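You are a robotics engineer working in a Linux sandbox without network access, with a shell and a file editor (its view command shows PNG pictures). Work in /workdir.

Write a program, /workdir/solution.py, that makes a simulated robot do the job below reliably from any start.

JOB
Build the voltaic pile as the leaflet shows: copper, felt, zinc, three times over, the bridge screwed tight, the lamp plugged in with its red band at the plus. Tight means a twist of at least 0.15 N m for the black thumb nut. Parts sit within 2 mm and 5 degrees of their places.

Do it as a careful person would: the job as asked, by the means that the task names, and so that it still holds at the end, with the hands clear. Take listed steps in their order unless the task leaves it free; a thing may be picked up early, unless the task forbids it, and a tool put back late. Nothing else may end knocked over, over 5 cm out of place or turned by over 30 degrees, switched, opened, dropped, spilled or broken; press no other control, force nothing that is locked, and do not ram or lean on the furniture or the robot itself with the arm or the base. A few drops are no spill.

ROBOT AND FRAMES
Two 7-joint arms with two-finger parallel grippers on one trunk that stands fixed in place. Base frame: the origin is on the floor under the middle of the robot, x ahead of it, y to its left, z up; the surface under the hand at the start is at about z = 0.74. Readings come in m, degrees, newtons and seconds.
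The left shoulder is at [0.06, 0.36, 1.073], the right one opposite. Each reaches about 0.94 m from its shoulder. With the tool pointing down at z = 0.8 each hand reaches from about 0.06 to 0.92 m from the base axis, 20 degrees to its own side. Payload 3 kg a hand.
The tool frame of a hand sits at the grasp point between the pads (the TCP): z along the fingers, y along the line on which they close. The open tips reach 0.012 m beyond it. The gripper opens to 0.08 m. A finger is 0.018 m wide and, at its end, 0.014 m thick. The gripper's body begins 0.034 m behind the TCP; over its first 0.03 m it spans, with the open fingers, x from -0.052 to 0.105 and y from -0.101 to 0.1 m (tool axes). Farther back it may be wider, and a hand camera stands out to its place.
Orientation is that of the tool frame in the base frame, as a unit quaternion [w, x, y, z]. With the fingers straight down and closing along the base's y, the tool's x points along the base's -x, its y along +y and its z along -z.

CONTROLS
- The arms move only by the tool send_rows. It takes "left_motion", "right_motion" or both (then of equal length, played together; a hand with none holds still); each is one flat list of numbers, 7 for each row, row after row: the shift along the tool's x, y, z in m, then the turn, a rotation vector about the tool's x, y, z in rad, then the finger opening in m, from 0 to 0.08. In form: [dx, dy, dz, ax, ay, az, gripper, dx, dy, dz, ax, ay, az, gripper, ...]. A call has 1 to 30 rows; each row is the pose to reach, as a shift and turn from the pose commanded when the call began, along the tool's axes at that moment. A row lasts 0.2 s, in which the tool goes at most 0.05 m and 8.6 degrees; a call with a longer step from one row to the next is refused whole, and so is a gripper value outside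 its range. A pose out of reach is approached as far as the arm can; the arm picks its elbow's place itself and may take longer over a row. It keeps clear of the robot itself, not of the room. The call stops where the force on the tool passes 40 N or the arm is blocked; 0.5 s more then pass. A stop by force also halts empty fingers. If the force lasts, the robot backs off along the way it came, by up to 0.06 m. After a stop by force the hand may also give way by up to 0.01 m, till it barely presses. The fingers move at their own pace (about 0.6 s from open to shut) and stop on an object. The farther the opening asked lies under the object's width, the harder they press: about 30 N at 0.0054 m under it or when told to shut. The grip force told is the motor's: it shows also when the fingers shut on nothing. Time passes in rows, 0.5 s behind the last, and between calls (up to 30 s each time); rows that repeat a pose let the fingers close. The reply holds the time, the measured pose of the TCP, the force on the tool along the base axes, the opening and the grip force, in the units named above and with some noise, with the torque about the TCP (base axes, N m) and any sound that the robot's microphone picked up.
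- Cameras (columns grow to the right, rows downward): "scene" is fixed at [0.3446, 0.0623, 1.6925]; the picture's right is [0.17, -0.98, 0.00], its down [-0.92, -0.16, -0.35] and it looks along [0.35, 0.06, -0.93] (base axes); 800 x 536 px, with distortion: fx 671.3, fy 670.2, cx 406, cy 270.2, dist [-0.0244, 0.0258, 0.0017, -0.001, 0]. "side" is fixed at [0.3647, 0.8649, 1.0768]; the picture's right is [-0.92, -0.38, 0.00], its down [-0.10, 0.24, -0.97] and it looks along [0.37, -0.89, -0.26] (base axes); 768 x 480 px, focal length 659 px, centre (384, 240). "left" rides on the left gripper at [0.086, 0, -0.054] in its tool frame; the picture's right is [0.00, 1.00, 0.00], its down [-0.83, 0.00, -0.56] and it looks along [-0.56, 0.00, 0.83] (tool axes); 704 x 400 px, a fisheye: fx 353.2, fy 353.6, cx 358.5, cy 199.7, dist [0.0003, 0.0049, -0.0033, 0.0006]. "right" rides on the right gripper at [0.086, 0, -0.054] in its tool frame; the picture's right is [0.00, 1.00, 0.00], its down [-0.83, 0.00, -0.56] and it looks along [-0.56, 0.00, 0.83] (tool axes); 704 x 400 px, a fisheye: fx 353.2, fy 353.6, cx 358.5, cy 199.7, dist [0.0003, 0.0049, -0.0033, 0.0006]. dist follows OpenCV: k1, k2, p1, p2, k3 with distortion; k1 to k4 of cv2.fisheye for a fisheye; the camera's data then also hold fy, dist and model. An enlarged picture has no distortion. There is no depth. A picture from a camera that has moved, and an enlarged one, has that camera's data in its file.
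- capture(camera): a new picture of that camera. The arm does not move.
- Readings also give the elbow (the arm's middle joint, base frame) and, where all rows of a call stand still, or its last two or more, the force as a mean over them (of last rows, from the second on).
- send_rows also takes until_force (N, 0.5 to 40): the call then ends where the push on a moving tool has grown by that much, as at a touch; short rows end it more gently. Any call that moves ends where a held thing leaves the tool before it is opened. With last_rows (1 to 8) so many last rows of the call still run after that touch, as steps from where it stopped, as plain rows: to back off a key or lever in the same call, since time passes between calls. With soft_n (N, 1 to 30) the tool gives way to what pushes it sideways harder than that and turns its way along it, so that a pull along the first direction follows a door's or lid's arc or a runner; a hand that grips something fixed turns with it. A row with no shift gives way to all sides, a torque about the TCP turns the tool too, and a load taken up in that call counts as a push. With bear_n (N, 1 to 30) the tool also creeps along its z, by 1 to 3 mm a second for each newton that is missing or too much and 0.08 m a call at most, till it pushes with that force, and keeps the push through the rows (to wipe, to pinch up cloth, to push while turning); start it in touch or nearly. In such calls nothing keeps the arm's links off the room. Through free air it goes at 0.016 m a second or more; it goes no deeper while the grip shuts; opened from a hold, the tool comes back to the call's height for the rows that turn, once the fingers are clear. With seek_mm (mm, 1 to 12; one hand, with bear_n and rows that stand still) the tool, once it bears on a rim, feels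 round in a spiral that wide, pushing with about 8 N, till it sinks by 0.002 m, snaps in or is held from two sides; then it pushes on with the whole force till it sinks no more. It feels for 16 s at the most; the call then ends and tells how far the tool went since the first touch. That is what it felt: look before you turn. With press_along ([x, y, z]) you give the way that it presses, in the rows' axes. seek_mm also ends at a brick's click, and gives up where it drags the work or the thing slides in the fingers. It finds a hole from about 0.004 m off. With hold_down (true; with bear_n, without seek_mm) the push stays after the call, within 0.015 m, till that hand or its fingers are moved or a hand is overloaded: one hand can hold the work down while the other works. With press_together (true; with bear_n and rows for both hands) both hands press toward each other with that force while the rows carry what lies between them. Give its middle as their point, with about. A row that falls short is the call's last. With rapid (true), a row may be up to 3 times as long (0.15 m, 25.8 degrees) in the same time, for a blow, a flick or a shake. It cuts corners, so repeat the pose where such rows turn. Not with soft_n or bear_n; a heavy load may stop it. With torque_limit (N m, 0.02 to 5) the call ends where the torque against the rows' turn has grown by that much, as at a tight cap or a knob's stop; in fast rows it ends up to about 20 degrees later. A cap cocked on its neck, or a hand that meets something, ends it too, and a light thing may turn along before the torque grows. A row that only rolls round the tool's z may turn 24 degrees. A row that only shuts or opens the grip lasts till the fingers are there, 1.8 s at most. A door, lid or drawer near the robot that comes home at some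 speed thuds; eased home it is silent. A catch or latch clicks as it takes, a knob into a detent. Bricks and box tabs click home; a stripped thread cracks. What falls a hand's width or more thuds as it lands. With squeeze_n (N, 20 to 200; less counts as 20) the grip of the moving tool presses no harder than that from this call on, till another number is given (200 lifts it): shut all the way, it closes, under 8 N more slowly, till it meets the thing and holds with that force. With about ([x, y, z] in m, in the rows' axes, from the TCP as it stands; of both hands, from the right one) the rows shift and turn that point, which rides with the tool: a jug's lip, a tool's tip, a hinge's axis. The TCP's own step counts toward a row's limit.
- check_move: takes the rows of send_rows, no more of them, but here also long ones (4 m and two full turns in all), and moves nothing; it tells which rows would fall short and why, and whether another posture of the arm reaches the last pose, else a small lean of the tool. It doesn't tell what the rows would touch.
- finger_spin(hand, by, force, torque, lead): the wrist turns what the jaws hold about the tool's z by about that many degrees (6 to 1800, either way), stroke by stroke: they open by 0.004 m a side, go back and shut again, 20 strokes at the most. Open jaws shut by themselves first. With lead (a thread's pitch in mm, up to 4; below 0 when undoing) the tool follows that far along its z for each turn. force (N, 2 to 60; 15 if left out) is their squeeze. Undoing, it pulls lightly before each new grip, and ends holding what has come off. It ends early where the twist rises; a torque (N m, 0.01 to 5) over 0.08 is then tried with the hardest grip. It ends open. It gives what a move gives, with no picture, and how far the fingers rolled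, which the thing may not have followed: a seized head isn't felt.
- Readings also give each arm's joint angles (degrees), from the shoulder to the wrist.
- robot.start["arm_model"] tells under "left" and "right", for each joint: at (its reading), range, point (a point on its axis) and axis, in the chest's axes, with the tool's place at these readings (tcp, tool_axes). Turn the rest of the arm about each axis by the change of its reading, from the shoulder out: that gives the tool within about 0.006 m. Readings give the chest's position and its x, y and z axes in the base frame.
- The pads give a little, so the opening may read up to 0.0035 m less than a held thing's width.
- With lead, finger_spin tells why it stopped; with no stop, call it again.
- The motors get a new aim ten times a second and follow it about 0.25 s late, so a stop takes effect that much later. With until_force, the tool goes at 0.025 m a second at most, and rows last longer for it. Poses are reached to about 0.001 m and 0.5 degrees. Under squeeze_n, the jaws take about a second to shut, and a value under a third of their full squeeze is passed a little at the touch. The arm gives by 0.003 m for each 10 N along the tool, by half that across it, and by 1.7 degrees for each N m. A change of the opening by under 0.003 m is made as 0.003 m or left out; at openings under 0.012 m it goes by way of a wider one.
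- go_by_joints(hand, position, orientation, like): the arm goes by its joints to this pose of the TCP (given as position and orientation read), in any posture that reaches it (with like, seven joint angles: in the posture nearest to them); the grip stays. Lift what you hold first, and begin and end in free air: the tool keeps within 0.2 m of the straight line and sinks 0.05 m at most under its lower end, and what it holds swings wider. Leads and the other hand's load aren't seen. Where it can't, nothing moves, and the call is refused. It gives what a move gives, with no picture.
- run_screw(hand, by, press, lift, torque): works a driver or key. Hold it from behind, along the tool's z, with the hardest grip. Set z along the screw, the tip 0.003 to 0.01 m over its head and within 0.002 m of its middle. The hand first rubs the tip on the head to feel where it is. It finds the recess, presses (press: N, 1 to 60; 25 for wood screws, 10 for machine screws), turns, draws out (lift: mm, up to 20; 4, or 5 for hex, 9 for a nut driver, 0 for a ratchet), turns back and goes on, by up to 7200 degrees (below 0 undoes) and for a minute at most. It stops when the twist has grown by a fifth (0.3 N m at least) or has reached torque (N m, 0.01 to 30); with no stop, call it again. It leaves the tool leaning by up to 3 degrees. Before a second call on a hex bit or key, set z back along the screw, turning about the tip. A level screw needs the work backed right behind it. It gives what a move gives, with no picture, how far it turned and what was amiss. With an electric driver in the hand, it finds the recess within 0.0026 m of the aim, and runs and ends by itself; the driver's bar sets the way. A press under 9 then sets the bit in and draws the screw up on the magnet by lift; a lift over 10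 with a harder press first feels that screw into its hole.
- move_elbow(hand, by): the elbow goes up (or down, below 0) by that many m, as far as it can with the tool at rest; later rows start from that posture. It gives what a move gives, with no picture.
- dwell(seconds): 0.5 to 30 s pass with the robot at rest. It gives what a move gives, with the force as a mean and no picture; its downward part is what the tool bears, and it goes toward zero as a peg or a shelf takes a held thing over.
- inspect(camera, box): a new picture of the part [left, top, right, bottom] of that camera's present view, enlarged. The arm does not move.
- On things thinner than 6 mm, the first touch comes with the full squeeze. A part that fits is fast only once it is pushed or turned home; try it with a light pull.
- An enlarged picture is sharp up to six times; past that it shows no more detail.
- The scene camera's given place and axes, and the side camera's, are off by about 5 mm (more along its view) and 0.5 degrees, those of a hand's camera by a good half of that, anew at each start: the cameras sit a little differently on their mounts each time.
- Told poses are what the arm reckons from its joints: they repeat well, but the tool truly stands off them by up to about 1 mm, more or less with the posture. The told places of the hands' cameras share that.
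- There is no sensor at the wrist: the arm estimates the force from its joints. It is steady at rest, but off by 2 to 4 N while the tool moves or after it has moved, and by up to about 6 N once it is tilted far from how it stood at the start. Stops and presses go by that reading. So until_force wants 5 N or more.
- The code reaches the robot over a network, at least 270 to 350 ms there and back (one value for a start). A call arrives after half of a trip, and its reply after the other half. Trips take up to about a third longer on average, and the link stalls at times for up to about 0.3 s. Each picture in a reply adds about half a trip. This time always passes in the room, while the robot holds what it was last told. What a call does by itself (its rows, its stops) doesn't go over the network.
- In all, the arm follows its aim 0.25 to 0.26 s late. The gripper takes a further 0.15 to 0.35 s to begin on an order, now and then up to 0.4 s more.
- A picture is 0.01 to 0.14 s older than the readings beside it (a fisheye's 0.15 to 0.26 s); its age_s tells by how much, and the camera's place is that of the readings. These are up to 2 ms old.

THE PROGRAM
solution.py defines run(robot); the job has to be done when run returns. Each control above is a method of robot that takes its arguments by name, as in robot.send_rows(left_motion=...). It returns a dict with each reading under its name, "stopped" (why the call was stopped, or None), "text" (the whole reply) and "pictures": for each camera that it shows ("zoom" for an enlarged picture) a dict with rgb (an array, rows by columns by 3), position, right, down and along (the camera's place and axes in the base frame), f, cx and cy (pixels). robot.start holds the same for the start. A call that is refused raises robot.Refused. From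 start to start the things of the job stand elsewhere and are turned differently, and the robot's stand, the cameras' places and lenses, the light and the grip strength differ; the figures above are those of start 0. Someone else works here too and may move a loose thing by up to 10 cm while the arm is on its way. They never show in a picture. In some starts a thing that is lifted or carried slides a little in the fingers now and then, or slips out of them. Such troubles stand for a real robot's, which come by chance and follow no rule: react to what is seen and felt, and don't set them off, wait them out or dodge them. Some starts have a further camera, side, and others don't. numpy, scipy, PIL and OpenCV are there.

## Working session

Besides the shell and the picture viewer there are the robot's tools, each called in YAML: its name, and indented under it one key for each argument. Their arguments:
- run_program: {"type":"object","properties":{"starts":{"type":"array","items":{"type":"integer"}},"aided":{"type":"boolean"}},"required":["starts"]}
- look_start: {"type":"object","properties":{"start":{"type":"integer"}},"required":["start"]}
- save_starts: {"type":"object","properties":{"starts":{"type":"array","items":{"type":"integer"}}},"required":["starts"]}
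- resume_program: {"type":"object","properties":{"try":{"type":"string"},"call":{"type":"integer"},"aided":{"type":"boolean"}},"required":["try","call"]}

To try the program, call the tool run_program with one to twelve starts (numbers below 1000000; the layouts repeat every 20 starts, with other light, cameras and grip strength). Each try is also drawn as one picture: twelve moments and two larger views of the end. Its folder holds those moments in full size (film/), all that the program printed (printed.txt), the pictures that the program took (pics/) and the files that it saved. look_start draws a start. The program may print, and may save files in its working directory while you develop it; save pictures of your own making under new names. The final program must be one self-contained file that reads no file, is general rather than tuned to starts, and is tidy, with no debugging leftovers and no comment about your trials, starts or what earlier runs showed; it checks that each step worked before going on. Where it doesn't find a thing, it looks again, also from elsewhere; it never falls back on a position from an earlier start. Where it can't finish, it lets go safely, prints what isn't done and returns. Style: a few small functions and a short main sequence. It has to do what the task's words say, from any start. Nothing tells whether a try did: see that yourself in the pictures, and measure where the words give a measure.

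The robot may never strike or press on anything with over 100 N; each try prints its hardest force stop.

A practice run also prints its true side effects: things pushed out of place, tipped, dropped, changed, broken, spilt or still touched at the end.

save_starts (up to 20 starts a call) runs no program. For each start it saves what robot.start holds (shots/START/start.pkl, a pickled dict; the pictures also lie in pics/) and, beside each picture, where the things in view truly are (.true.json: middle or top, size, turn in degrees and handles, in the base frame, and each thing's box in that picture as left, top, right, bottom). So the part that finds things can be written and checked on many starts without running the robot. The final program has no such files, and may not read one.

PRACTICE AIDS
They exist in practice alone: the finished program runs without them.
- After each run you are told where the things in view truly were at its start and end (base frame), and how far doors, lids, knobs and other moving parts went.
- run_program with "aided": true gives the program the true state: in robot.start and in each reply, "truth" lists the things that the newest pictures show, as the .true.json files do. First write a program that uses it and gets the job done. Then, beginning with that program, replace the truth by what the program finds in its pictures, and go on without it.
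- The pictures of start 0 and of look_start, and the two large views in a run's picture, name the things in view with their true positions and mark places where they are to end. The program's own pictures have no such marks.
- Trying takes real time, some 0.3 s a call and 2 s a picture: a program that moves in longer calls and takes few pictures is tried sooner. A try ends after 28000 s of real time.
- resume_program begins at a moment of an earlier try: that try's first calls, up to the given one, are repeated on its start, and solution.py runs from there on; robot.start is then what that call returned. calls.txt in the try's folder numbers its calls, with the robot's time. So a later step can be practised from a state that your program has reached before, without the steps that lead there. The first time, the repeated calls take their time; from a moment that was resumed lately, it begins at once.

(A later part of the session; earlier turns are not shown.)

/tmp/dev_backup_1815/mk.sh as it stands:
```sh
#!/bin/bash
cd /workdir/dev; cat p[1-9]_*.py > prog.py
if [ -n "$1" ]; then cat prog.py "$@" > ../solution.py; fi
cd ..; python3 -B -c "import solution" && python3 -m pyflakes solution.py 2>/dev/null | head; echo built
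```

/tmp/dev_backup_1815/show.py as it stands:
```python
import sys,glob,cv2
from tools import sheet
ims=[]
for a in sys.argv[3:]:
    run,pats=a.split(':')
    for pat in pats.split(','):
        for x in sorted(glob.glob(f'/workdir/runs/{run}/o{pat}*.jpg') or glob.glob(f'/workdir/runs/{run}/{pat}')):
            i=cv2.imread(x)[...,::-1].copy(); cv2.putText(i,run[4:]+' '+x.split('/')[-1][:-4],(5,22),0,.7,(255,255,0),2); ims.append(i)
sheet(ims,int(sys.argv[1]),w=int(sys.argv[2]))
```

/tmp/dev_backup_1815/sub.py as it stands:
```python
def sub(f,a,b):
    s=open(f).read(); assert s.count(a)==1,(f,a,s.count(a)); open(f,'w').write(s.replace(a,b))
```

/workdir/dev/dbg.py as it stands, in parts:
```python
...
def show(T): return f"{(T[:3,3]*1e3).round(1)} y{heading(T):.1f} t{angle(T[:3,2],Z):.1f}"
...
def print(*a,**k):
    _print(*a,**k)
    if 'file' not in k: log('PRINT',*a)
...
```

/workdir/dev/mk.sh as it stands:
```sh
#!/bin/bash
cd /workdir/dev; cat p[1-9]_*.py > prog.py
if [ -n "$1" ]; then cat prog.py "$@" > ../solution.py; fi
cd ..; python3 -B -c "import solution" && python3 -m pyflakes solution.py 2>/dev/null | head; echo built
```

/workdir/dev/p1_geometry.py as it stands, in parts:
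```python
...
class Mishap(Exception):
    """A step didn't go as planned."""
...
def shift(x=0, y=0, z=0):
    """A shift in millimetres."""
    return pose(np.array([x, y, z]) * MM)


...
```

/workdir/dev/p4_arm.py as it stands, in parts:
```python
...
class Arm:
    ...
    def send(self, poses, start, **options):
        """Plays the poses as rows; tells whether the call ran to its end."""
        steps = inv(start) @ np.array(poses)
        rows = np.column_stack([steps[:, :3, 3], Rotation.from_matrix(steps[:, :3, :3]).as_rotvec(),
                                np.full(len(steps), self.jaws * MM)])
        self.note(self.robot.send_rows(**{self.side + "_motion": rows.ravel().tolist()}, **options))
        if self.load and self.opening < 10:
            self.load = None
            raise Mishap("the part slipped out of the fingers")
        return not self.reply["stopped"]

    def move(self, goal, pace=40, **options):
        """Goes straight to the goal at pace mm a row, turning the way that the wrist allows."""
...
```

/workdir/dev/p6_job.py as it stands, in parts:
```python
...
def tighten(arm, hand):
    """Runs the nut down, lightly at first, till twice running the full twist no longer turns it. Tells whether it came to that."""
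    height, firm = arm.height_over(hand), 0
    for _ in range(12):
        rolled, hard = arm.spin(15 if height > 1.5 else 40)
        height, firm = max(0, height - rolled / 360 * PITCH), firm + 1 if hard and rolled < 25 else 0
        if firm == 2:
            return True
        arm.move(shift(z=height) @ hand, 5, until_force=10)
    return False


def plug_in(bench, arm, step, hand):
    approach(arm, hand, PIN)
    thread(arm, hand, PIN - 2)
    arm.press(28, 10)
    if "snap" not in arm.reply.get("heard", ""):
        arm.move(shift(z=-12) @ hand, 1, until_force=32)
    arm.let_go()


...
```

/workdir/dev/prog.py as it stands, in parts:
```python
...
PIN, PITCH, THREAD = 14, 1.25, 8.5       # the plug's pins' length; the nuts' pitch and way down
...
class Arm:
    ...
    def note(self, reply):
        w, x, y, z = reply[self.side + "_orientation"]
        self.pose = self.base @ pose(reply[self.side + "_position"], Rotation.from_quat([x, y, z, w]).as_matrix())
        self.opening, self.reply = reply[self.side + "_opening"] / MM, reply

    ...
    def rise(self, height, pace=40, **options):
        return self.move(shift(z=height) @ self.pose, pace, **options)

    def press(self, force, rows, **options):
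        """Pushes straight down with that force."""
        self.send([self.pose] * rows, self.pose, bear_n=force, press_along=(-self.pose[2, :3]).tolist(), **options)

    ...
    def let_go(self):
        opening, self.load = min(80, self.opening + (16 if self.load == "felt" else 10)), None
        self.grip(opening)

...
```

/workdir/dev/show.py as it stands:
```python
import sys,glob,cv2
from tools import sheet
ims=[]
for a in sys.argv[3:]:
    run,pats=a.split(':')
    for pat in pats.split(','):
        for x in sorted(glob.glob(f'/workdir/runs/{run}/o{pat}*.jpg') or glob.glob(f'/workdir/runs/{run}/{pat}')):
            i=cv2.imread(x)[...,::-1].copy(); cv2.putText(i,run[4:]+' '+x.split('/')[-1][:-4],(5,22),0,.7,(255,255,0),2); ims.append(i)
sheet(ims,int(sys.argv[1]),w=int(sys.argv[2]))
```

```bash
cd /workdir; for s in 032_start5 032_start6; do echo $s; awk '/==== step/{f=($0~/felt/)} f' runs/$s/log.txt | grep -E "check_load|thread|PRINT|left the|is_seated|let_go" | cut -c1-210 ; grep "spin<\|passed its limit\|plug_in" runs/$s/log.txt | cut -c1-230; done
```

```text
032_start5
[103 211s]   fit check_load felt [542.    7.2 858.1] y-79.9 t0.8 q0.97 p0.88 d [-0.   0.8  0.4  0.7 -0.7  0.1]
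[103 211s]   fit check_load felt [542.    6.8 857.9] y-80.0 t0.2 q0.95 p0.88 d [ 0.  -0.4 -0.2  0.  -0.   0. ]
[107 220s] L thread<slip_on [542.3   6.4 823.2] F [-1.5, 1.4, 5.3] o 37.1 22.3 {'until_force': 10}    E251
[108 222s] L grip<let_go [542.1   6.3 823.1] F [0.0, -0.5, 0.0] o 52.8 0.1     E251
[109 224s] L is_seated<attempt [541.9   6.6 831.5] F [-0.6, -0.2, 0.3] o 52.8 0.0     E253
[110 224s]   fit is_seated felt [542.    7.3 768.7] y-20.5 t0.4 q0.74 p0.91 d [ 0.2  0.2  0.2  0.1 -0.4  0. ]
[156 324s] R travel<hover [ 757.2 -221.5  852.6] F [0.4, 1.4, 1.1] o 29.0 0.0  stopped in row 6 (right hand): the held thing left the tool; the commanded pose is now the measured one   E-329
[157 328s] PRINT Step 5: the part slipped out of the fingers.
[158 330s] R is_seated<attempt [541.9   7.4 846.9] F [0.2, -0.7, 1.1] o 0.0 17.3     E-267
[159 330s]   fit is_seated felt [542.9   8.2 774.8] y-20.5 t0.7 q0.68 p0.00 d [ 1.1  1.2 -7.7 -0.7 -0.2 -0. ]
[163 335s]   fit is_seated felt [543.1   8.  774.3] y-20.1 t0.3 q0.71 p0.00 d [ 1.   1.5 -8.2  0.1 -0.3 -0. ]
[166 339s]   fit is_seated felt [543.8   6.7 774.1] y-20.1 t0.5 q0.74 p0.00 d [ 2.1  0.3 -8.4  0.1  0.6  0. ]
[191 404s]   fit check_load felt [541.9   6.8 858. ] y-79.7 t0.9 q0.94 p0.90 d [ 0.2  0.8  0.5  0.5 -0.6  0.1]
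[191 404s]   fit check_load felt [541.9   6.5 857.8] y-79.8 t0.3 q0.94 p0.89 d [ 0.  -0.3 -0.2  0.  -0.   0. ]
[195 413s] L thread<slip_on [542.3   6.9 821. ] F [-0.1, 0.0, 1.1] o 37.1 22.9 {'until_force': 10}    E258
[196 415s] L grip<let_go [542.3   6.9 821.1] F [-0.2, 0.3, 1.2] o 53.2 0.0     E258
[197 417s] L is_seated<attempt [542.    6.7 848.2] F [1.1, -0.8, 1.1] o 53.2 0.0     E264
[198 417s]   fit is_seated felt [541.7   8.8 783.2] y-20.5 t4.1 q0.48 p0.89 d [-0.1  1.4  0.8 -3.9 -1.2  0. ]
[246 526s]   fit check_load felt [542.5   6.7 858.9] y84.2 t1.0 q0.95 p0.92 d [ 0.  -1.   0.7 -0.6 -0.7 -0.1]
[246 526s]   fit check_load felt [542.5   7.1 858.7] y84.3 t0.3 q0.91 p0.91 d [-0.   0.4 -0.3 -0.  -0.  -0. ]
[250 534s] R thread<slip_on [541.7   7.  819.3] F [-0.7, 0.9, 3.1] o 37.1 20.9 {'until_force': 10}    E-247
[251 536s] R grip<let_go [541.7   7.  819.3] F [-1.1, 1.0, 3.1] o 53.2 0.0     E-247
[252 538s] R is_seated<attempt [542.1   6.4 861. ] F [-2.4, 0.5, -0.4] o 53.2 0.0     E-258
[253 538s]   fit is_seated felt [542.2   6.  796. ] y-20.1 t0.2 q0.92 p0.92 d [ 0.  -0.3 -0.4 -0.1  0.3  0. ]
[309 702s] R spin<tighten [541.6   6.4 829.9] F [0.0, 0.7, 1.8] o 38.5 0.0 {'by': 720, 'force': 15, 'torque': 0.25, 'lead': 1.25}   720.0 E-171
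[312 750s] R spin<tighten [541.5   5.5 828.1] F [-2.6, 1.3, 0.1] o 38.8 0.0 {'by': 720, 'force': 15, 'torque': 0.25, 'lead': 1.25}   720.0 E-172
[315 808s] R spin<tighten [541.9   6.  825.2] F [-1.2, 1.9, 1.3] o 38.5 0.0 {'by': 720, 'force': 15, 'torque': 0.25, 'lead': 1.25} the twist at the wrist rose to the torque asked for  621.0 E-215
[317 839s] R spin<tighten [541.3   6.7 825.4] F [-0.2, 0.6, 0.2] o 38.5 0.1 {'by': 720, 'force': 40, 'torque': 0.25, 'lead': 1.25} the twist at the wrist rose to the torque asked for  185.0 E-246
[319 854s] R spin<tighten [541.4   6.5 825.5] F [-0.8, 0.8, -0.2] o 38.5 0.1 {'by': 720, 'force': 40, 'torque': 0.25, 'lead': 1.25} the twist at the wrist rose to the torque asked for  2.0 E-245
[321 894s] R spin<tighten [540.5   5.7 825.2] F [-1.4, 1.8, 0.3] o 38.5 0.1 {'by': 720, 'force': 40, 'torque': 0.25, 'lead': 1.25} the twist at the wrist rose to the torque asked for  185.0 E-223
[323 909s] R spin<tighten [540.6   5.7 825.3] F [0.2, 1.2, 0.5] o 38.5 0.1 {'by': 720, 'force': 40, 'torque': 0.25, 'lead': 1.25} the twist at the wrist rose to the torque asked for  2.0 E-223
[325 975s] R spin<tighten [539.3   6.4 826.3] F [-2.7, 1.1, 0.0] o 38.5 0.1 {'by': 720, 'force': 40, 'torque': 0.25, 'lead': 1.25} the twist at the wrist rose to the torque asked for  545.0 E-171
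[327 990s] R spin<tighten [540.4   7.  825.2] F [-2.2, 1.7, 0.7] o 38.5 0.1 {'by': 720, 'force': 40, 'torque': 0.25, 'lead': 1.25} the twist at the wrist rose to the torque asked for  2.0 E-181
[329 1021s] R spin<tighten [540.2   7.2 825.9] F [-0.1, 1.1, -1.4] o 38.5 0.0 {'by': 720, 'force': 40, 'torque': 0.25, 'lead': 1.25} the twist at the wrist rose to the torque asked for  198.0 E-194
[331 1037s] R spin<tighten [540.2   6.7 825.3] F [-0.2, 1.4, 1.1] o 38.5 0.1 {'by': 720, 'force': 40, 'torque': 0.25, 'lead': 1.25} the twist at the wrist rose to the torque asked for  13.0 E-206
[333 1053s] R spin<tighten [540.2   6.2 825.4] F [-0.7, -0.4, 0.2] o 38.5 0.0 {'by': 720, 'force': 40, 'torque': 0.25, 'lead': 1.25} the twist at the wrist rose to the torque asked for  13.0 E-207
[350 1136s] R spin<tighten [609.8 -18.9 831.4] F [-2.1, -0.4, 0.5] o 38.8 0.0 {'by': 720, 'force': 15, 'torque': 0.25, 'lead': 1.25}   720.0 E-250
[352 1190s] R spin<tighten [610.1 -18.6 828.1] F [-0.2, 2.4, -1.3] o 38.8 0.0 {'by': 720, 'force': 15, 'torque': 0.25, 'lead': 1.25}   720.0 E-254
[354 1240s] R spin<tighten [608.8 -19.7 825.6] F [-3.1, 1.6, 0.1] o 38.8 0.0 {'by': 720, 'force': 15, 'torque': 0.25, 'lead': 1.25} the twist at the wrist rose to the torque asked for  585.0 E-249
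[356 1256s] R spin<tighten [609.5 -17.9 826.3] F [-1.4, 0.5, -0.6] o 38.5 0.2 {'by': 720, 'force': 40, 'torque': 0.25, 'lead': 1.25} the twist at the wrist rose to the torque asked for  18.0 E-247
[358 1271s] R spin<tighten [609.2 -18.2 826.4] F [-0.7, 0.7, 0.4] o 38.5 0.0 {'by': 720, 'force': 40, 'torque': 0.25, 'lead': 1.25} the twist at the wrist rose to the torque asked for  21.0 E-247
[394 1347s] R approach<plug_in [672.3 -42.3 808.5] F [-1.8, 1.5, 1.0] o 35.3 23.8 {'until_force': 12}    E-273
[395 1350s] R approach<plug_in [672.3 -42.5 796.6] F [-1.3, 1.4, 1.1] o 35.3 24.0 {'until_force': 12}    E-272
[396 1351s] R thread<plug_in [673.  -42.7 790.6] F [-2.1, 0.9, 0.7] o 35.3 24.1 {'until_force': 10} stopped in row 5 (right hand): the force on the tool changed by as much as was asked; the commanded pose now l   E-272
[397 1354s] R press<plug_in [674.2 -43.  783.3] F [-10.9, -4.9, 27.3] o 35.3 23.5 {'bear_n': 28}    E-270
[398 1357s] R plug_in<advance [675.  -43.3 781.7] F [-5.8, 0.3, 4.8] o 35.7 24.1 {'until_force': 32} stopped in row 9 (right hand): the force on the tool passed its limit at 40 N (the readings are from after the   E-271
[423 1420s] L approach<plug_in [670.9 -41.5 809.6] F [-1.6, -0.2, 0.0] o 35.3 23.5 {'until_force': 12}    E226
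[424 1422s] L approach<plug_in [670.7 -42.  797.1] F [1.6, -0.4, 1.9] o 35.3 23.9 {'until_force': 12}    E224
[425 1424s] L thread<plug_in [670.6 -41.4 785.8] F [-0.2, 0.4, 2.5] o 35.3 23.8 {'until_force': 10} stopped in row 7 (left hand): the force on the tool changed by as much as was asked; the commanded pose now li   E222
[426 1427s] L press<plug_in [671.1 -42.1 779.1] F [-8.6, 4.5, 28.5] o 35.3 23.8 {'bear_n': 28}  snap  E221
032_start6
[104 212s]   fit check_load felt [588.   35.4 858.9] y-75.6 t1.4 q0.97 p0.87 d [-0.2  1.1  0.7  0.8 -1.1  0.2]
[104 212s]   fit check_load felt [588.   35.  858.5] y-75.8 t0.1 q0.80 p0.86 d [ 0.  -0.5 -0.3  0.  -0.   0. ]
[108 220s] L thread<slip_on [588.3  34.8 822.6] F [0.2, 1.6, 6.1] o 36.4 29.8 {'until_force': 10}    E239
[109 222s] L grip<let_go [588.2  34.8 822.7] F [1.5, 0.7, 2.3] o 52.4 0.1     E239
[110 224s] L is_seated<attempt [588.3  34.8 831.6] F [0.6, 0.8, -1.5] o 52.4 0.1     E241
[111 224s]   fit is_seated felt [588.2  35.5 768.4] y59.1 t0.3 q0.78 p0.90 d [ 0.2  0.3 -0.   0.3  0.1 -0. ]
[159 326s]   fit check_load felt [586.8  36.4 859.4] y-75.8 t0.4 q0.98 p0.88 d [-0.   0.8  0.5  0.4 -0.5  0.1]
[159 326s]   fit check_load felt [586.8  36.2 859.3] y-75.9 t0.3 q0.96 p0.88 d [ 0.  -0.2 -0.2  0.  -0.   0. ]
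[163 334s] L thread<slip_on [588.3  35.  819.9] F [1.9, 0.7, 0.8] o 36.7 27.6 {'until_force': 10}    E242
[164 336s] L grip<let_go [588.3  35.  820. ] F [1.5, 1.0, 1.1] o 52.7 0.1     E242
[165 337s] L is_seated<attempt [587.4  34.9 847.6] F [1.6, 0.3, -0.7] o 52.7 0.0     E248
[166 337s]   fit is_seated felt [587.8  37.2 783.3] y59.2 t4.2 q0.61 p0.88 d [-0.3  2.   0.9 -4.  -1.4  0. ]
[216 441s]   fit check_load felt [590.2  34.  859.9] y73.6 t0.9 q0.95 p0.90 d [ 0.6 -1.2  0.9 -0.6 -1.  -0.1]
[216 441s]   fit check_load felt [590.2  34.3 859.8] y73.7 t0.4 q0.86 p0.89 d [-0.   0.3 -0.2 -0.  -0.  -0. ]
[220 449s] R thread<slip_on [589.6  36.5 828.3] F [-0.5, -1.9, 1.4] o 36.4 30.6 {'until_force': 10} stopped in row 5 (right hand): the force on the tool changed by as much as was asked; the commanded pose now l
[221 452s] R thread<slip_on [589.9  36.3 853. ] F [-1.0, -1.4, 0.3] o 36.5 30.3     E-207
[221 452s] PRINT Step 8: the felt caught on the way in.
[223 454s]   fit check_load felt [590.4  34.4 859.1] y103.8 t1.0 q0.94 p0.90 d [ 0.3 -0.6  0.2 -0.2 -1.2 -0.1]
[223 454s]   fit check_load felt [590.2  34.9 858.8] y104.0 t0.2 q0.86 p0.89 d [-0.2  0.5 -0.3 -0.  -0.  -0. ]
[227 462s] R thread<slip_on [588.1  35.9 819.4] F [-0.6, -1.3, -0.6] o 36.5 30.3 {'until_force': 10}    E-213
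[228 464s] R grip<let_go [588.1  35.9 819.5] F [-0.6, -1.2, -0.5] o 52.6 0.1     E-213
[229 466s] R is_seated<attempt [588.1  36.4 859.5] F [-0.7, -0.9, 0.3] o 52.6 0.0     E-222
[230 466s]   fit is_seated felt [589.6  35.4 796.1] y59.2 t0.3 q0.86 p0.93 d [ 0.2  0.3 -0.4 -0.2 -0.2 -0. ]
[283 625s] R spin<tighten [588.2  34.8 830.7] F [0.1, 0.4, 0.5] o 38.9 0.1 {'by': 720, 'force': 15, 'torque': 0.25, 'lead': 1.25}   720.0 E-240
[285 678s] R spin<tighten [588.   34.8 827.8] F [0.9, -1.0, 2.1] o 38.9 0.1 {'by': 720, 'force': 15, 'torque': 0.25, 'lead': 1.25}   720.0 E-243
[287 737s] R spin<tighten [586.8  34.1 826.1] F [0.7, 0.5, 0.0] o 39.2 0.0 {'by': 720, 'force': 15, 'torque': 0.25, 'lead': 1.25} the twist at the wrist rose to the torque asked for  600.0 E-229
[289 752s] R spin<tighten [587.7  35.6 824.9] F [0.2, -0.4, 0.8] o 38.3 0.2 {'by': 720, 'force': 40, 'torque': 0.25, 'lead': 1.25} the twist at the wrist rose to the torque asked for  2.0 E-239
[291 767s] R spin<tighten [588.3  36.5 825.2] F [0.2, -1.1, 1.8] o 38.3 0.1 {'by': 720, 'force': 40, 'torque': 0.25, 'lead': 1.25} the twist at the wrist rose to the torque asked for  2.0 E-241
[308 850s] R spin<tighten [625.8  98.1 830.4] F [0.1, -0.6, 0.5] o 38.7 0.0 {'by': 720, 'force': 15, 'torque': 0.25, 'lead': 1.25}   720.0 E-215
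[310 904s] R spin<tighten [625.6  98.1 828.8] F [-0.4, -0.6, 1.5] o 38.7 0.0 {'by': 720, 'force': 15, 'torque': 0.25, 'lead': 1.25}   720.0 E-214
[312 963s] R spin<tighten [625.5  98.7 826.3] F [0.4, 0.3, 0.9] o 38.5 0.0 {'by': 720, 'force': 15, 'torque': 0.25, 'lead': 1.25} the twist at the wrist rose to the torque asked for  584.0 E-209
[314 977s] R spin<tighten [625.8  98.5 825.6] F [0.2, -0.3, 0.2] o 38.3 0.1 {'by': 720, 'force': 40, 'torque': 0.25, 'lead': 1.25} the twist at the wrist rose to the torque asked for  2.0 E-211
[316 991s] R spin<tighten [625.8  98.9 825.8] F [0.7, -0.4, 0.9] o 38.3 0.1 {'by': 720, 'force': 40, 'torque': 0.25, 'lead': 1.25} the twist at the wrist rose to the torque asked for  1.0 E-212
[362 1086s] L approach<plug_in [661.5 156.8 809.4] F [1.8, 0.7, 2.1] o 35.3 32.4 {'until_force': 12}    E296
[363 1088s] L approach<plug_in [660.4 156.6 797.9] F [1.2, -0.3, 1.4] o 35.3 31.8 {'until_force': 12}    E295
[364 1090s] L thread<plug_in [660.5 156.2 787.7] F [0.1, -0.5, -0.5] o 35.3 32.1 {'until_force': 10} stopped in row 6 (left hand): the force on the tool changed by as much as was asked; the commanded pose now li   E294
[365 1093s] L press<plug_in [660.9 156.2 779.8] F [-13.0, 1.5, 27.6] o 35.3 31.9 {'bear_n': 28}  snap  E294
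```

```bash
cd /workdir; awk '/==== step 13/{f=1} f' runs/032_start5/log.txt | cut -c1-170 | grep -v "travel<" ; grep -h "STOP plug seat" runs/0{27,29,32}*/log.txt; grep -h "press<plug_in" runs/0{27,29,32}*/log.txt | cut -c1-120
```

```text
[360 1273s] ==== step 13 plug
[365 1282s]   fit pick_up plug [ 543.6 -254.5  750.4] y-39.0 t90.0 q0.78 p0.96 d [ 0.3 -0.6 -0.1 -0.  -0.  -0.1]
[366 1288s] R close_on<pick_up [ 530.8 -244.1  781.4] F [-1.2, 1.8, 1.0] o 44.4 0.2 {'until_force': 15}    E-290
[367 1291s] R close_on<pick_up [ 531.  -243.4  757. ] F [-1.1, 1.5, 0.3] o 44.4 0.1 {'until_force': 8}    E-283
[368 1292s] R grip<close_on [ 531.  -243.3  757. ] F [-1.1, 1.5, 0.4] o 35.7 24.0     E-283
[369 1295s] R close_on<pick_up [ 530.7 -243.8  777.1] F [-1.8, 0.4, 0.3] o 35.7 24.0     E-289
[369 1295s] STOP plug holder [ 617.6 -302.2  784.9] y90.4 t130.0
[375 1306s]   fit check_load plug [ 616.5 -294.7  817.1] y-89.5 t0.2 q0.88 p0.91 d [-0.1  0.5  0.2 -0.2  0.1  0.2]
[375 1306s]   fit check_load plug [ 616.5 -294.7  817.1] y-89.7 t0.2 q0.83 p0.91 d [ 0.  0. -0. -0.  0.  0.]
[376 1306s]   fit check_holder holder [ 617.3 -294.5  765.3] y90.3 t0.0 q0.93 p0.00 d [-0.3  0.8  0.2  0.  -0.   0.1]
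[377 1310s] R approach<stand_in_holder [ 617.3 -301.9  810.6] F [-2.5, 2.3, -1.5] o 35.7 23.9 {'until_force': 12}    E-428
[378 1312s] R approach<stand_in_holder [ 617.8 -302.2  798.3] F [-2.8, 0.3, -2.6] o 35.7 23.8 {'until_force': 12}    E-430
[379 1315s] R thread<stand_in_holder [ 617.3 -301.9  785.2] F [-4.3, 2.5, -0.6] o 35.7 24.3 {'until_force': 10}    E-432
[380 1316s] R grip<let_go [ 617.3 -301.9  785.2] F [-4.2, 2.5, -0.5] o 45.5 0.1     E-432
[384 1323s]   fit pick_up plug [ 617.5 -295.2  765.4] y-89.1 t0.0 q0.68 p0.93 d [ 0.3 -0.7  0.1  0.  -0.   0.6]
[385 1329s] R close_on<pick_up [ 618.3 -297.1  809.8] F [-1.6, 1.0, -0.7] o 45.5 0.0 {'until_force': 15}    E-355
[386 1331s] R close_on<pick_up [ 617.5 -296.7  785.1] F [-3.3, 1.2, 0.0] o 45.5 0.1 {'until_force': 8}    E-356
[387 1333s] R grip<close_on [ 617.5 -296.6  785.1] F [-3.5, 1.1, -0.1] o 35.3 23.8     E-356
[388 1336s] R close_on<pick_up [ 617.7 -296.   804.6] F [0.0, 1.3, -0.5] o 35.3 23.7     E-356
[388 1336s] STOP plug seat [673.1 -42.6 780.1] y159.8 t170.2
[392 1344s]   fit check_load plug [672.5 -42.9 809.4] y-20.3 t1.0 q0.90 p0.62 d [-0.2 -1.  -0.1 -0.2 -0.8  0.5]
[392 1344s]   fit check_load plug [672.2 -42.8 809.3] y-20.8 t0.1 q0.83 p0.63 d [-0.3  0.1 -0.1  0.  -0.   0. ]
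[393 1344s]   fit check_stand stand [598.  -15.3 759.8] y-20.7 t0.1 q0.55 p0.76 d [-0.8 -0.6 -0.2  0.  -0.  -0.1]
[394 1347s] R approach<plug_in [672.3 -42.3 808.5] F [-1.8, 1.5, 1.0] o 35.3 23.8 {'until_force': 12}    E-273
[395 1350s] R approach<plug_in [672.3 -42.5 796.6] F [-1.3, 1.4, 1.1] o 35.3 24.0 {'until_force': 12}    E-272
[396 1351s] R thread<plug_in [673.  -42.7 790.6] F [-2.1, 0.9, 0.7] o 35.3 24.1 {'until_force': 10} stopped in row 5 (right hand): the force on the tool changed by as muc
[397 1354s] R press<plug_in [674.2 -43.  783.3] F [-10.9, -4.9, 27.3] o 35.3 23.5 {'bear_n': 28}    E-270
[398 1357s] R plug_in<advance [675.  -43.3 781.7] F [-5.8, 0.3, 4.8] o 35.7 24.1 {'until_force': 32} stopped in row 9 (right hand): the force on the tool passed its limit
[399 1359s] R grip<let_go [674.9 -43.3 781.7] F [-1.3, 1.4, 2.3] o 45.5 0.1     E-271
[400 1361s] R is_seated<attempt [676.  -43.3 843.9] F [-1.4, 1.2, -1.3] o 45.5 0.0     E-279
[401 1361s]   fit is_seated plug [670.7 -42.4 765.3] y-20.6 t1.1 q0.74 p0.85 d [-0.3  0.5  5.2 -1.1 -0.1  0.2]
[404 1368s]   fit check_stand stand [598.3 -15.  760. ] y-20.7 t0.1 q0.47 p0.73 d [ 0.2  0.3 -0.   0.   0.  -0. ]
[405 1368s]   fit is_seated plug [670.9 -41.8 765.2] y-20.7 t1.1 q0.73 p0.91 d [-0.3  0.8  5.2 -1.1 -0.4  0. ]
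[407 1372s]   fit check_stand stand [598.2 -14.8 759.9] y-20.7 t0.1 q0.87 p0.60 d [-0.   0.2 -0.1  0.   0.   0.1]
[408 1372s]   fit is_seated plug [671.2 -42.2 765.4] y-20.9 t1.8 q0.77 p0.93 d [-0.   0.2  5.4 -1.6 -0.9 -0.2]
[411 1377s]   fit scan plug [670.8 -41.8 765.5] y-20.5 t0.0 q0.60 p0.92 d [-0.   0.   0.  -0.  -0.   0.3]
[415 1399s]   fit pick_up plug [670.9 -40.8 765.5] y-20.7 t0.0 q0.62 p0.91 d [ 0.1  0.9  0.  -0.   0.  -0.3]
[416 1407s] L close_on<pick_up [671.5 -40.6 811.1] F [1.3, -0.8, 0.0] o 43.7 0.1 {'until_force': 15}    E227
[417 1409s] L close_on<pick_up [670.6 -41.2 786.8] F [-0.4, -0.4, 1.4] o 43.7 0.0 {'until_force': 8}    E223
[418 1412s] L grip<close_on [670.7 -41.2 786.1] F [-0.1, 1.7, 1.1] o 35.3 24.1     E223
[419 1414s] L close_on<pick_up [670.7 -40.9 806.2] F [-0.5, 0.1, -1.5] o 35.3 24.1     E226
[419 1414s] STOP plug seat [671.1 -42.3 779.9] y-20.7 t179.9
[421 1416s]   fit check_load plug [671.9 -42.5 809. ] y-21.2 t1.5 q0.75 p0.94 d [ 0.3  0.2  0.  -1.4  0.2 -0.5]
[421 1416s]   fit check_load plug [671.6 -42.  809.4] y-20.7 t0.0 q0.62 p0.94 d [-0.3  0.6  0.3 -0.   0.   0. ]
[422 1416s]   fit check_stand stand [598.1 -13.2 759.9] y-21.0 t0.1 q0.89 p0.64 d [-0.1  1.6 -0.1  0.  -0.  -0.3]
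[423 1420s] L approach<plug_in [670.9 -41.5 809.6] F [-1.6, -0.2, 0.0] o 35.3 23.5 {'until_force': 12}    E226
[424 1422s] L approach<plug_in [670.7 -42.  797.1] F [1.6, -0.4, 1.9] o 35.3 23.9 {'until_force': 12}    E224
[425 1424s] L thread<plug_in [670.6 -41.4 785.8] F [-0.2, 0.4, 2.5] o 35.3 23.8 {'until_force': 10} stopped in row 7 (left hand): the force on the tool changed by as much
[426 1427s] L press<plug_in [671.1 -42.1 779.1] F [-8.6, 4.5, 28.5] o 35.3 23.8 {'bear_n': 28}  snap  E221
[427 1430s] L grip<let_go [671.1 -42.  779.1] F [0.2, -0.3, 3.6] o 45.5 0.0     E221
[428 1432s] L is_seated<attempt [671.3 -41.5 832.6] F [-0.5, 1.0, 1.3] o 45.5 0.1     E228
[429 1432s]   fit is_seated plug [671.1 -41.4 759.5] y-21.3 t0.6 q0.75 p0.93 d [ 0.2 -0.3 -0.5 -0.2 -0.5 -0.3]
[431 1438s] PRINT The pile is built.
[431 1438s] cpu 81.692922397
[326 1087s] STOP plug seat [682.3 155.1 782.5] y70.4 t170.2
[373 1127s] STOP plug seat [572.   -2.2 779.9] y-164.0 t179.7
[354 1096s] STOP plug seat [768.3   3.6 782. ] y44.9 t169.8
[400 1385s] STOP plug seat [673.6 199.7 779.8] y-36.6 t170.0
[388 1336s] STOP plug seat [673.1 -42.6 780.1] y159.8 t170.2
[419 1414s] STOP plug seat [671.1 -42.3 779.9] y-20.7 t179.9
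[356 1074s] STOP plug seat [661.4 156.  780.2] y-121.2 t169.8
[336 1108s] L press<plug_in [683.5 155.1 781.5] F [-13.8, 5.4, 27.2] o 35.3 28.6 {'bear_n': 28}  snap  E217
[382 1146s] R press<plug_in [569.7  -3.1 777.8] F [-10.5, -8.0, 26.6] o 35.4 37.7 {'bear_n': 28}  snap  E-249
[364 1120s] R press<plug_in [768.5   5.5 780.6] F [-11.9, -5.6, 27.8] o 35.3 40.0 {'bear_n': 28}  snap  E-242
[409 1405s] L press<plug_in [672.3 201.7 779. ] F [-10.8, 3.1, 28.9] o 35.2 38.9 {'bear_n': 28}  snap  E263
[397 1354s] R press<plug_in [674.2 -43.  783.3] F [-10.9, -4.9, 27.3] o 35.3 23.5 {'bear_n': 28}    E-270
[426 1427s] L press<plug_in [671.1 -42.1 779.1] F [-8.6, 4.5, 28.5] o 35.3 23.8 {'bear_n': 28}  snap  E221
[365 1093s] L press<plug_in [660.9 156.2 779.8] F [-13.0, 1.5, 27.6] o 35.3 31.9 {'bear_n': 28}  snap  E294
```

```bash
cd /workdir/dev; ls ../runs/032_start5/o{39,40,41,42}*; python3 show.py 4 350 032_start5:392,393,401,404,405,407,408,41
```

```text
../runs/032_start5/o392_check_load_plug_0.83.jpg
../runs/032_start5/o392_check_load_plug_0.90.jpg
../runs/032_start5/o393_check_stand_stand_0.55.jpg
../runs/032_start5/o401_is_seated_plug_0.74.jpg
../runs/032_start5/o404_check_stand_stand_0.47.jpg
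../runs/032_start5/o405_is_seated_plug_0.73.jpg
../runs/032_start5/o407_check_stand_stand_0.87.jpg
../runs/032_start5/o408_is_seated_plug_0.77.jpg
../runs/032_start5/o411_scan_plug_0.60.jpg
../runs/032_start5/o415_pick_up_plug_0.62.jpg
../runs/032_start5/o421_check_load_plug_0.62.jpg
../runs/032_start5/o421_check_load_plug_0.75.jpg
../runs/032_start5/o422_check_stand_stand_0.89.jpg
../runs/032_start5/o429_is_seated_plug_0.75.jpg
```

View /workdir/v/a.png

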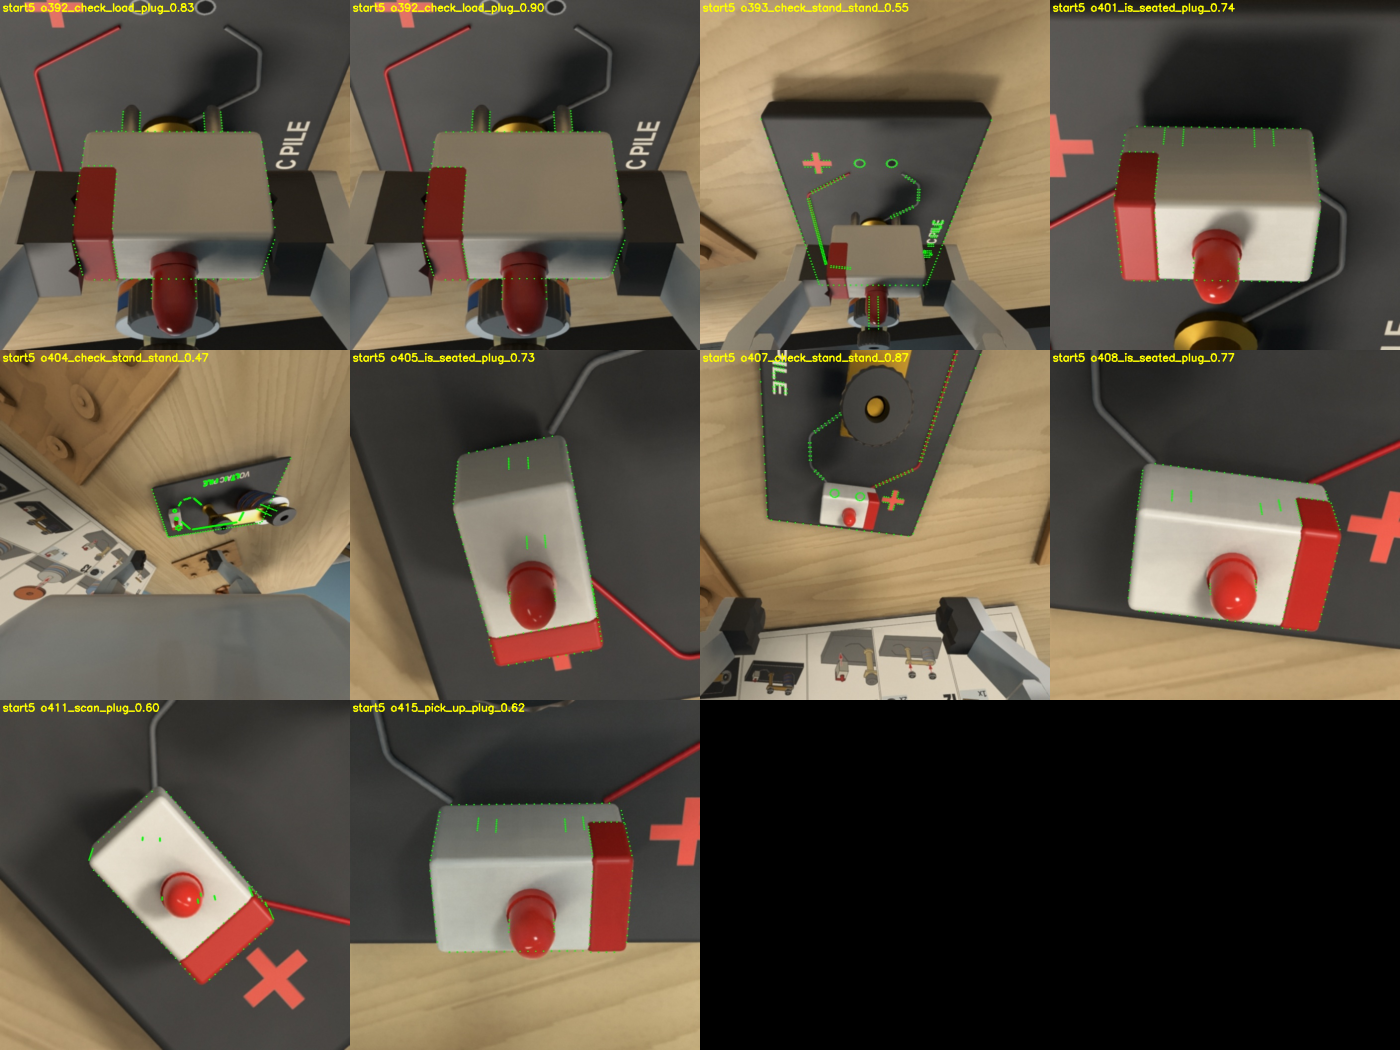

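```bash
cd /workdir/dev; cat > x7.py <<'E'

def bare(robot,side):
    a=Arm.__new__(Arm); a.robot,a.side,a.sign=robot,side,1 if side=='left' else -1
    a.shoulder=np.array([.06,.36*a.sign,1.073]); a.base,a.fix,a.wood=np.eye(4),np.eye(4),None
    a.load=a.held=None; a.note(robot.start); a.jaws=0
    return a
def run(robot):
    a=bare(robot,'right')
    def tell(w): print(w,show(a.pose),'o%.1f'%a.opening,a.reply['right_ft_force'],a.reply['right_ft_torque'],(a.reply['stopped'] or '')[:60],a.reply.get('heard',''))
    tell('start')
    a.press(28,12,soft_n=4); tell('soft')
    a.note(robot.dwell(seconds=1)); tell('dwell')
    a.press(30,12,soft_n=4); tell('soft')
    a.let_go(); a.rise(50)
E
./mk.sh dbg.py x7.py; sed -n 394,398p ../runs/032_start5/calls.txt
```

```text
built
394 1347.4 s send_rows
395 1349.5 s send_rows
396 1351.4 s send_rows
397 1354.2 s send_rows
398 1356.9 s send_rows
```

resume_program:
  try: "032_start5"
  call: 396

```text
start 5: the program ran to its end; ended at 1364 s after 5 calls; force stops 0; side effects: none; picture: runs/033_start5/film.png
truly, at the start (base frame, m): pile stand middle [0.6, -0.015, 0.78], turned -20.0 degrees; copper disc middle [0.757, 0.238, 0.759], turned -90.0 degrees; felt disc middle [0.613, 0.238, 0.76], turned -90.0 degrees; zinc disc middle [0.613, -0.222, 0.759], turned -90.0 degrees; copper disc middle [0.613, 0.162, 0.759], turned -90.0 degrees; felt disc middle [0.757, -0.222, 0.76], turned -90.0 degrees; zinc disc middle [0.685, 0.162, 0.759], turned -90.0 degrees; copper disc middle [0.685, -0.222, 0.759], turned -90.0 degrees; felt disc middle [0.757, 0.162, 0.76], turned -90.0 degrees; zinc disc middle [0.685, 0.238, 0.759], turned -90.0 degrees; brass bridge middle [0.735, -0.29, 0.759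], turned 0.0 degrees; black thumb nut middle [0.787, -0.35, 0.755], turned -112.0 degrees; black thumb nut middle [0.591, -0.351, 0.755], turned -30.0 degrees; lamp plug middle [0.535, -0.247, 0.75], turned 141.0 degrees; disc board middle [0.685, 0.2, 0.75], turned -90.0 degrees; fittings board middle [0.685, -0.275, 0.753], turned -90.0 degrees
truly, at the end (base frame, m): pile stand middle [0.598, -0.014, 0.78], turned -21.0 degrees; copper disc middle [0.54, 0.008, 0.795], turned -126.0 degrees; felt disc middle [0.54, 0.008, 0.772], turned -120.0 degrees; zinc disc middle [0.54, 0.009, 0.791], turned -76.0 degrees; copper disc middle [0.541, 0.008, 0.781], turned -101.0 degrees; felt disc middle [0.54, 0.008, 0.799], turned -32.0 degrees; zinc disc middle [0.54, 0.008, 0.777], turned -109.0 degrees; copper disc middle [0.54, 0.008, 0.767], turned -63.0 degrees; felt disc middle [0.54, 0.008, 0.786], turned -125.0 degrees; zinc disc middle [0.54, 0.009, 0.804], turned -119.0 degrees; brass bridge middle [0.574, -0.005, 0.809], turned 159.0 degrees; black thumb nut middle [0.609, -0.018, 0.818], turned 73.0 degrees; black thumb nut middle [0.54, 0.008, 0.818], turned 53.0 degrees; lamp plug middle [0.671, -0.042, 0.771], turned -21.0 degrees; fittings board middle [0.685, -0.275, 0.753], turned -90.0 degrees; disc board middle [0.685, 0.2, 0.75], turned -90.0 degrees
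start [673.1 -42.5 790.6] y159.5 t170.2 o35.3 [-2.1, 0.9, 0.7] [-0.04, -0.22, -0.02] stopped in row 5 (right hand): the force on the tool changed 
soft [672.6 -42.7 777.4] y159.7 t170.7 o35.3 [-5.5, -1.1, 29.1] [-0.14, -0.1, -0.05]  snap
dwell [672.6 -42.7 777.4] y159.7 t170.7 o35.3 [-5.4, -1.2, 29.0] [-0.14, -0.11, -0.02]  
soft [672.6 -42.7 777.3] y159.5 t170.7 o35.3 [-4.6, 0.4, 30.6] [-0.13, -0.11, -0.03]
```

```bash
cd /workdir/dev; python3 show.py 2 700 032_start6:216_check_load_felt_0.86,104_check_load_felt_0.80; grep "^\[21[4-9] \|^\[22[0-7] " ../runs/032_start6/log.txt | cut -c1-150
```

```text
[214 438s] R travel<hover [ 758.7 -121.3  851.2] F [-0.6, -1.0, -0.2] o 36.4 30.2     E-248
[215 441s] R travel<hover [589.7  35.4 869.3] F [0.0, -0.6, -1.0] o 36.4 29.6     E-210
[216 441s]   fit check_load felt [590.2  34.  859.9] y73.6 t0.9 q0.95 p0.90 d [ 0.6 -1.2  0.9 -0.6 -1.  -0.1]
[216 441s]   fit check_load felt [590.2  34.3 859.8] y73.7 t0.4 q0.86 p0.89 d [-0.   0.3 -0.2 -0.  -0.  -0. ]
[217 441s]   fit check_stand stand [622.   88.5 760. ] y59.2 t0.1 q0.54 p0.61 d [ 1.1  0.2  0.   0.  -0.  -0. ]
[218 445s] R approach<slip_on [589.6  36.6 842.8] F [1.4, -0.9, 0.3] o 36.4 30.5 {'until_force': 12}    E-204
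[219 447s] R approach<slip_on [589.8  36.2 832. ] F [0.1, -1.0, -0.2] o 36.4 30.5 {'until_force': 12}    E-202
[220 449s] R thread<slip_on [589.6  36.5 828.3] F [-0.5, -1.9, 1.4] o 36.4 30.6 {'until_force': 10} stopped in row 5 (right hand): the force on the to
[221 452s] R thread<slip_on [589.9  36.3 853. ] F [-1.0, -1.4, 0.3] o 36.5 30.3     E-207
[221 452s] PRINT Step 8: the felt caught on the way in.
[221 452s] STOP felt seat [589.3  35.9 819.9] y104.2 t179.8
[222 454s] R travel<hover [589.1  35.7 868.5] F [0.0, -0.9, 0.7] o 36.5 31.0     E-223
[223 454s]   fit check_load felt [590.4  34.4 859.1] y103.8 t1.0 q0.94 p0.90 d [ 0.3 -0.6  0.2 -0.2 -1.2 -0.1]
[223 454s]   fit check_load felt [590.2  34.9 858.8] y104.0 t0.2 q0.86 p0.89 d [-0.2  0.5 -0.3 -0.  -0.  -0. ]
[224 454s]   fit check_stand stand [621.1  88.4 760.1] y59.2 t0.1 q0.67 p0.71 d [-0.9 -0.1  0.1  0.   0.   0. ]
[225 458s] R approach<slip_on [588.3  35.8 843.2] F [0.0, -1.3, -0.5] o 36.5 30.6 {'until_force': 12}    E-218
[226 460s] R approach<slip_on [588.2  36.  831.5] F [0.1, -0.5, 1.3] o 36.5 30.8 {'until_force': 12}    E-216
[227 462s] R thread<slip_on [588.1  35.9 819.4] F [-0.6, -1.3, -0.6] o 36.5 30.3 {'until_force': 10}    E-213
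```

View /workdir/v/a.png

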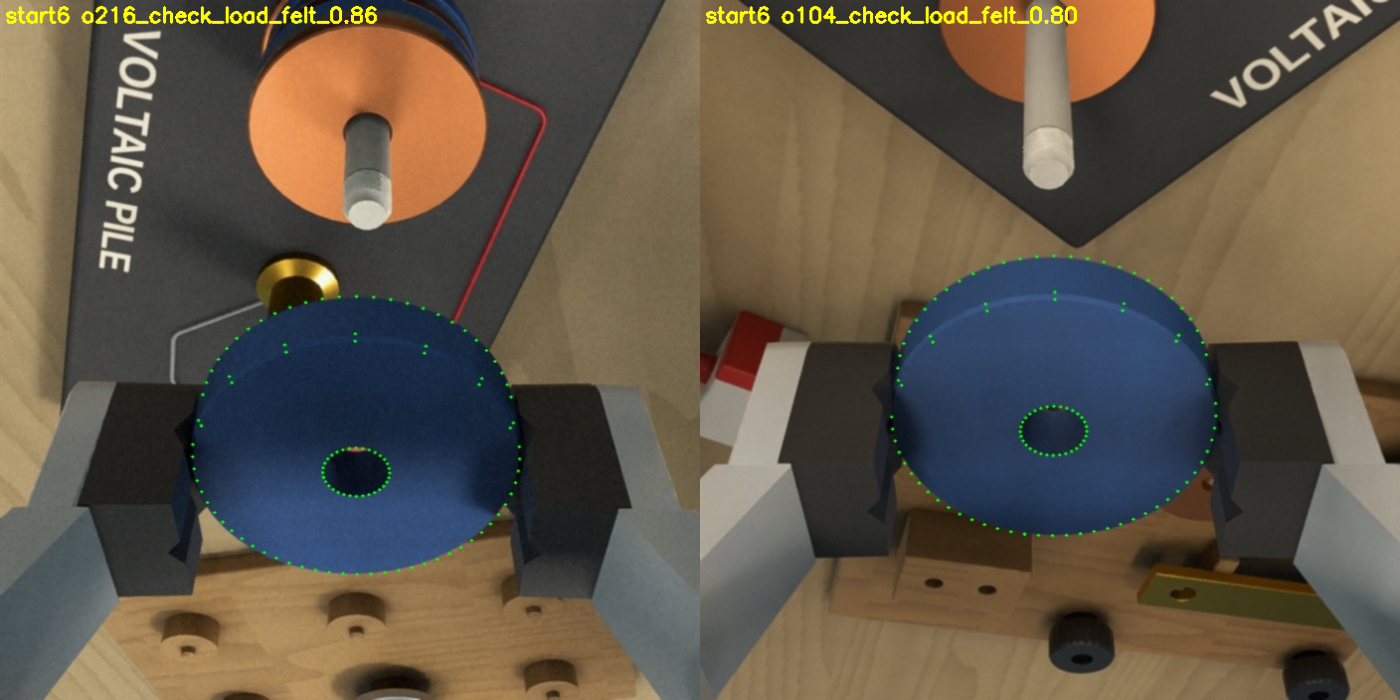

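```bash
cd /workdir/dev; python3 - <<'E'
from sub import sub
sub('p6_job.py','''    arm.press(28, 10)
    if "snap" not in arm.reply.get("heard", ""):
        arm.move(shift(z=-12) @ hand, 1, until_force=32)
''','''    for force, sideways in ((28, 4), (30, 2)):
        arm.press(force, 12, soft_n=sideways)
        if "snap" in arm.reply.get("heard", ""):
            break
''')
sub('p6_job.py','''till twice running the full twist no longer turns it. Tells whether it came to that."""''','''till the full twist has twice failed to turn it. Tells whether it came to that."""''')
sub('p6_job.py','''        height, firm = max(0, height - rolled / 360 * PITCH), firm + 1 if hard and rolled < 25 else 0
''','''        height = max(0, height - rolled / 360 * PITCH)
        firm += hard and rolled < 25 and height < 1.5
''')
sub('p4_arm.py','''        if self.load and self.opening < 10:
            self.load = None
            raise Mishap("the part slipped out of the fingers")
        return not self.reply["stopped"]
''','''        stopped = self.reply["stopped"] or ""
        if "left the tool" in stopped:
            self.note(self.robot.dwell(seconds=1.5))
        if self.load and self.opening < 10:
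            self.load = None
            raise Mishap("the part slipped out of the fingers")
        return not stopped
''')
E
./mk.sh dbg.py
```

```text
built
```

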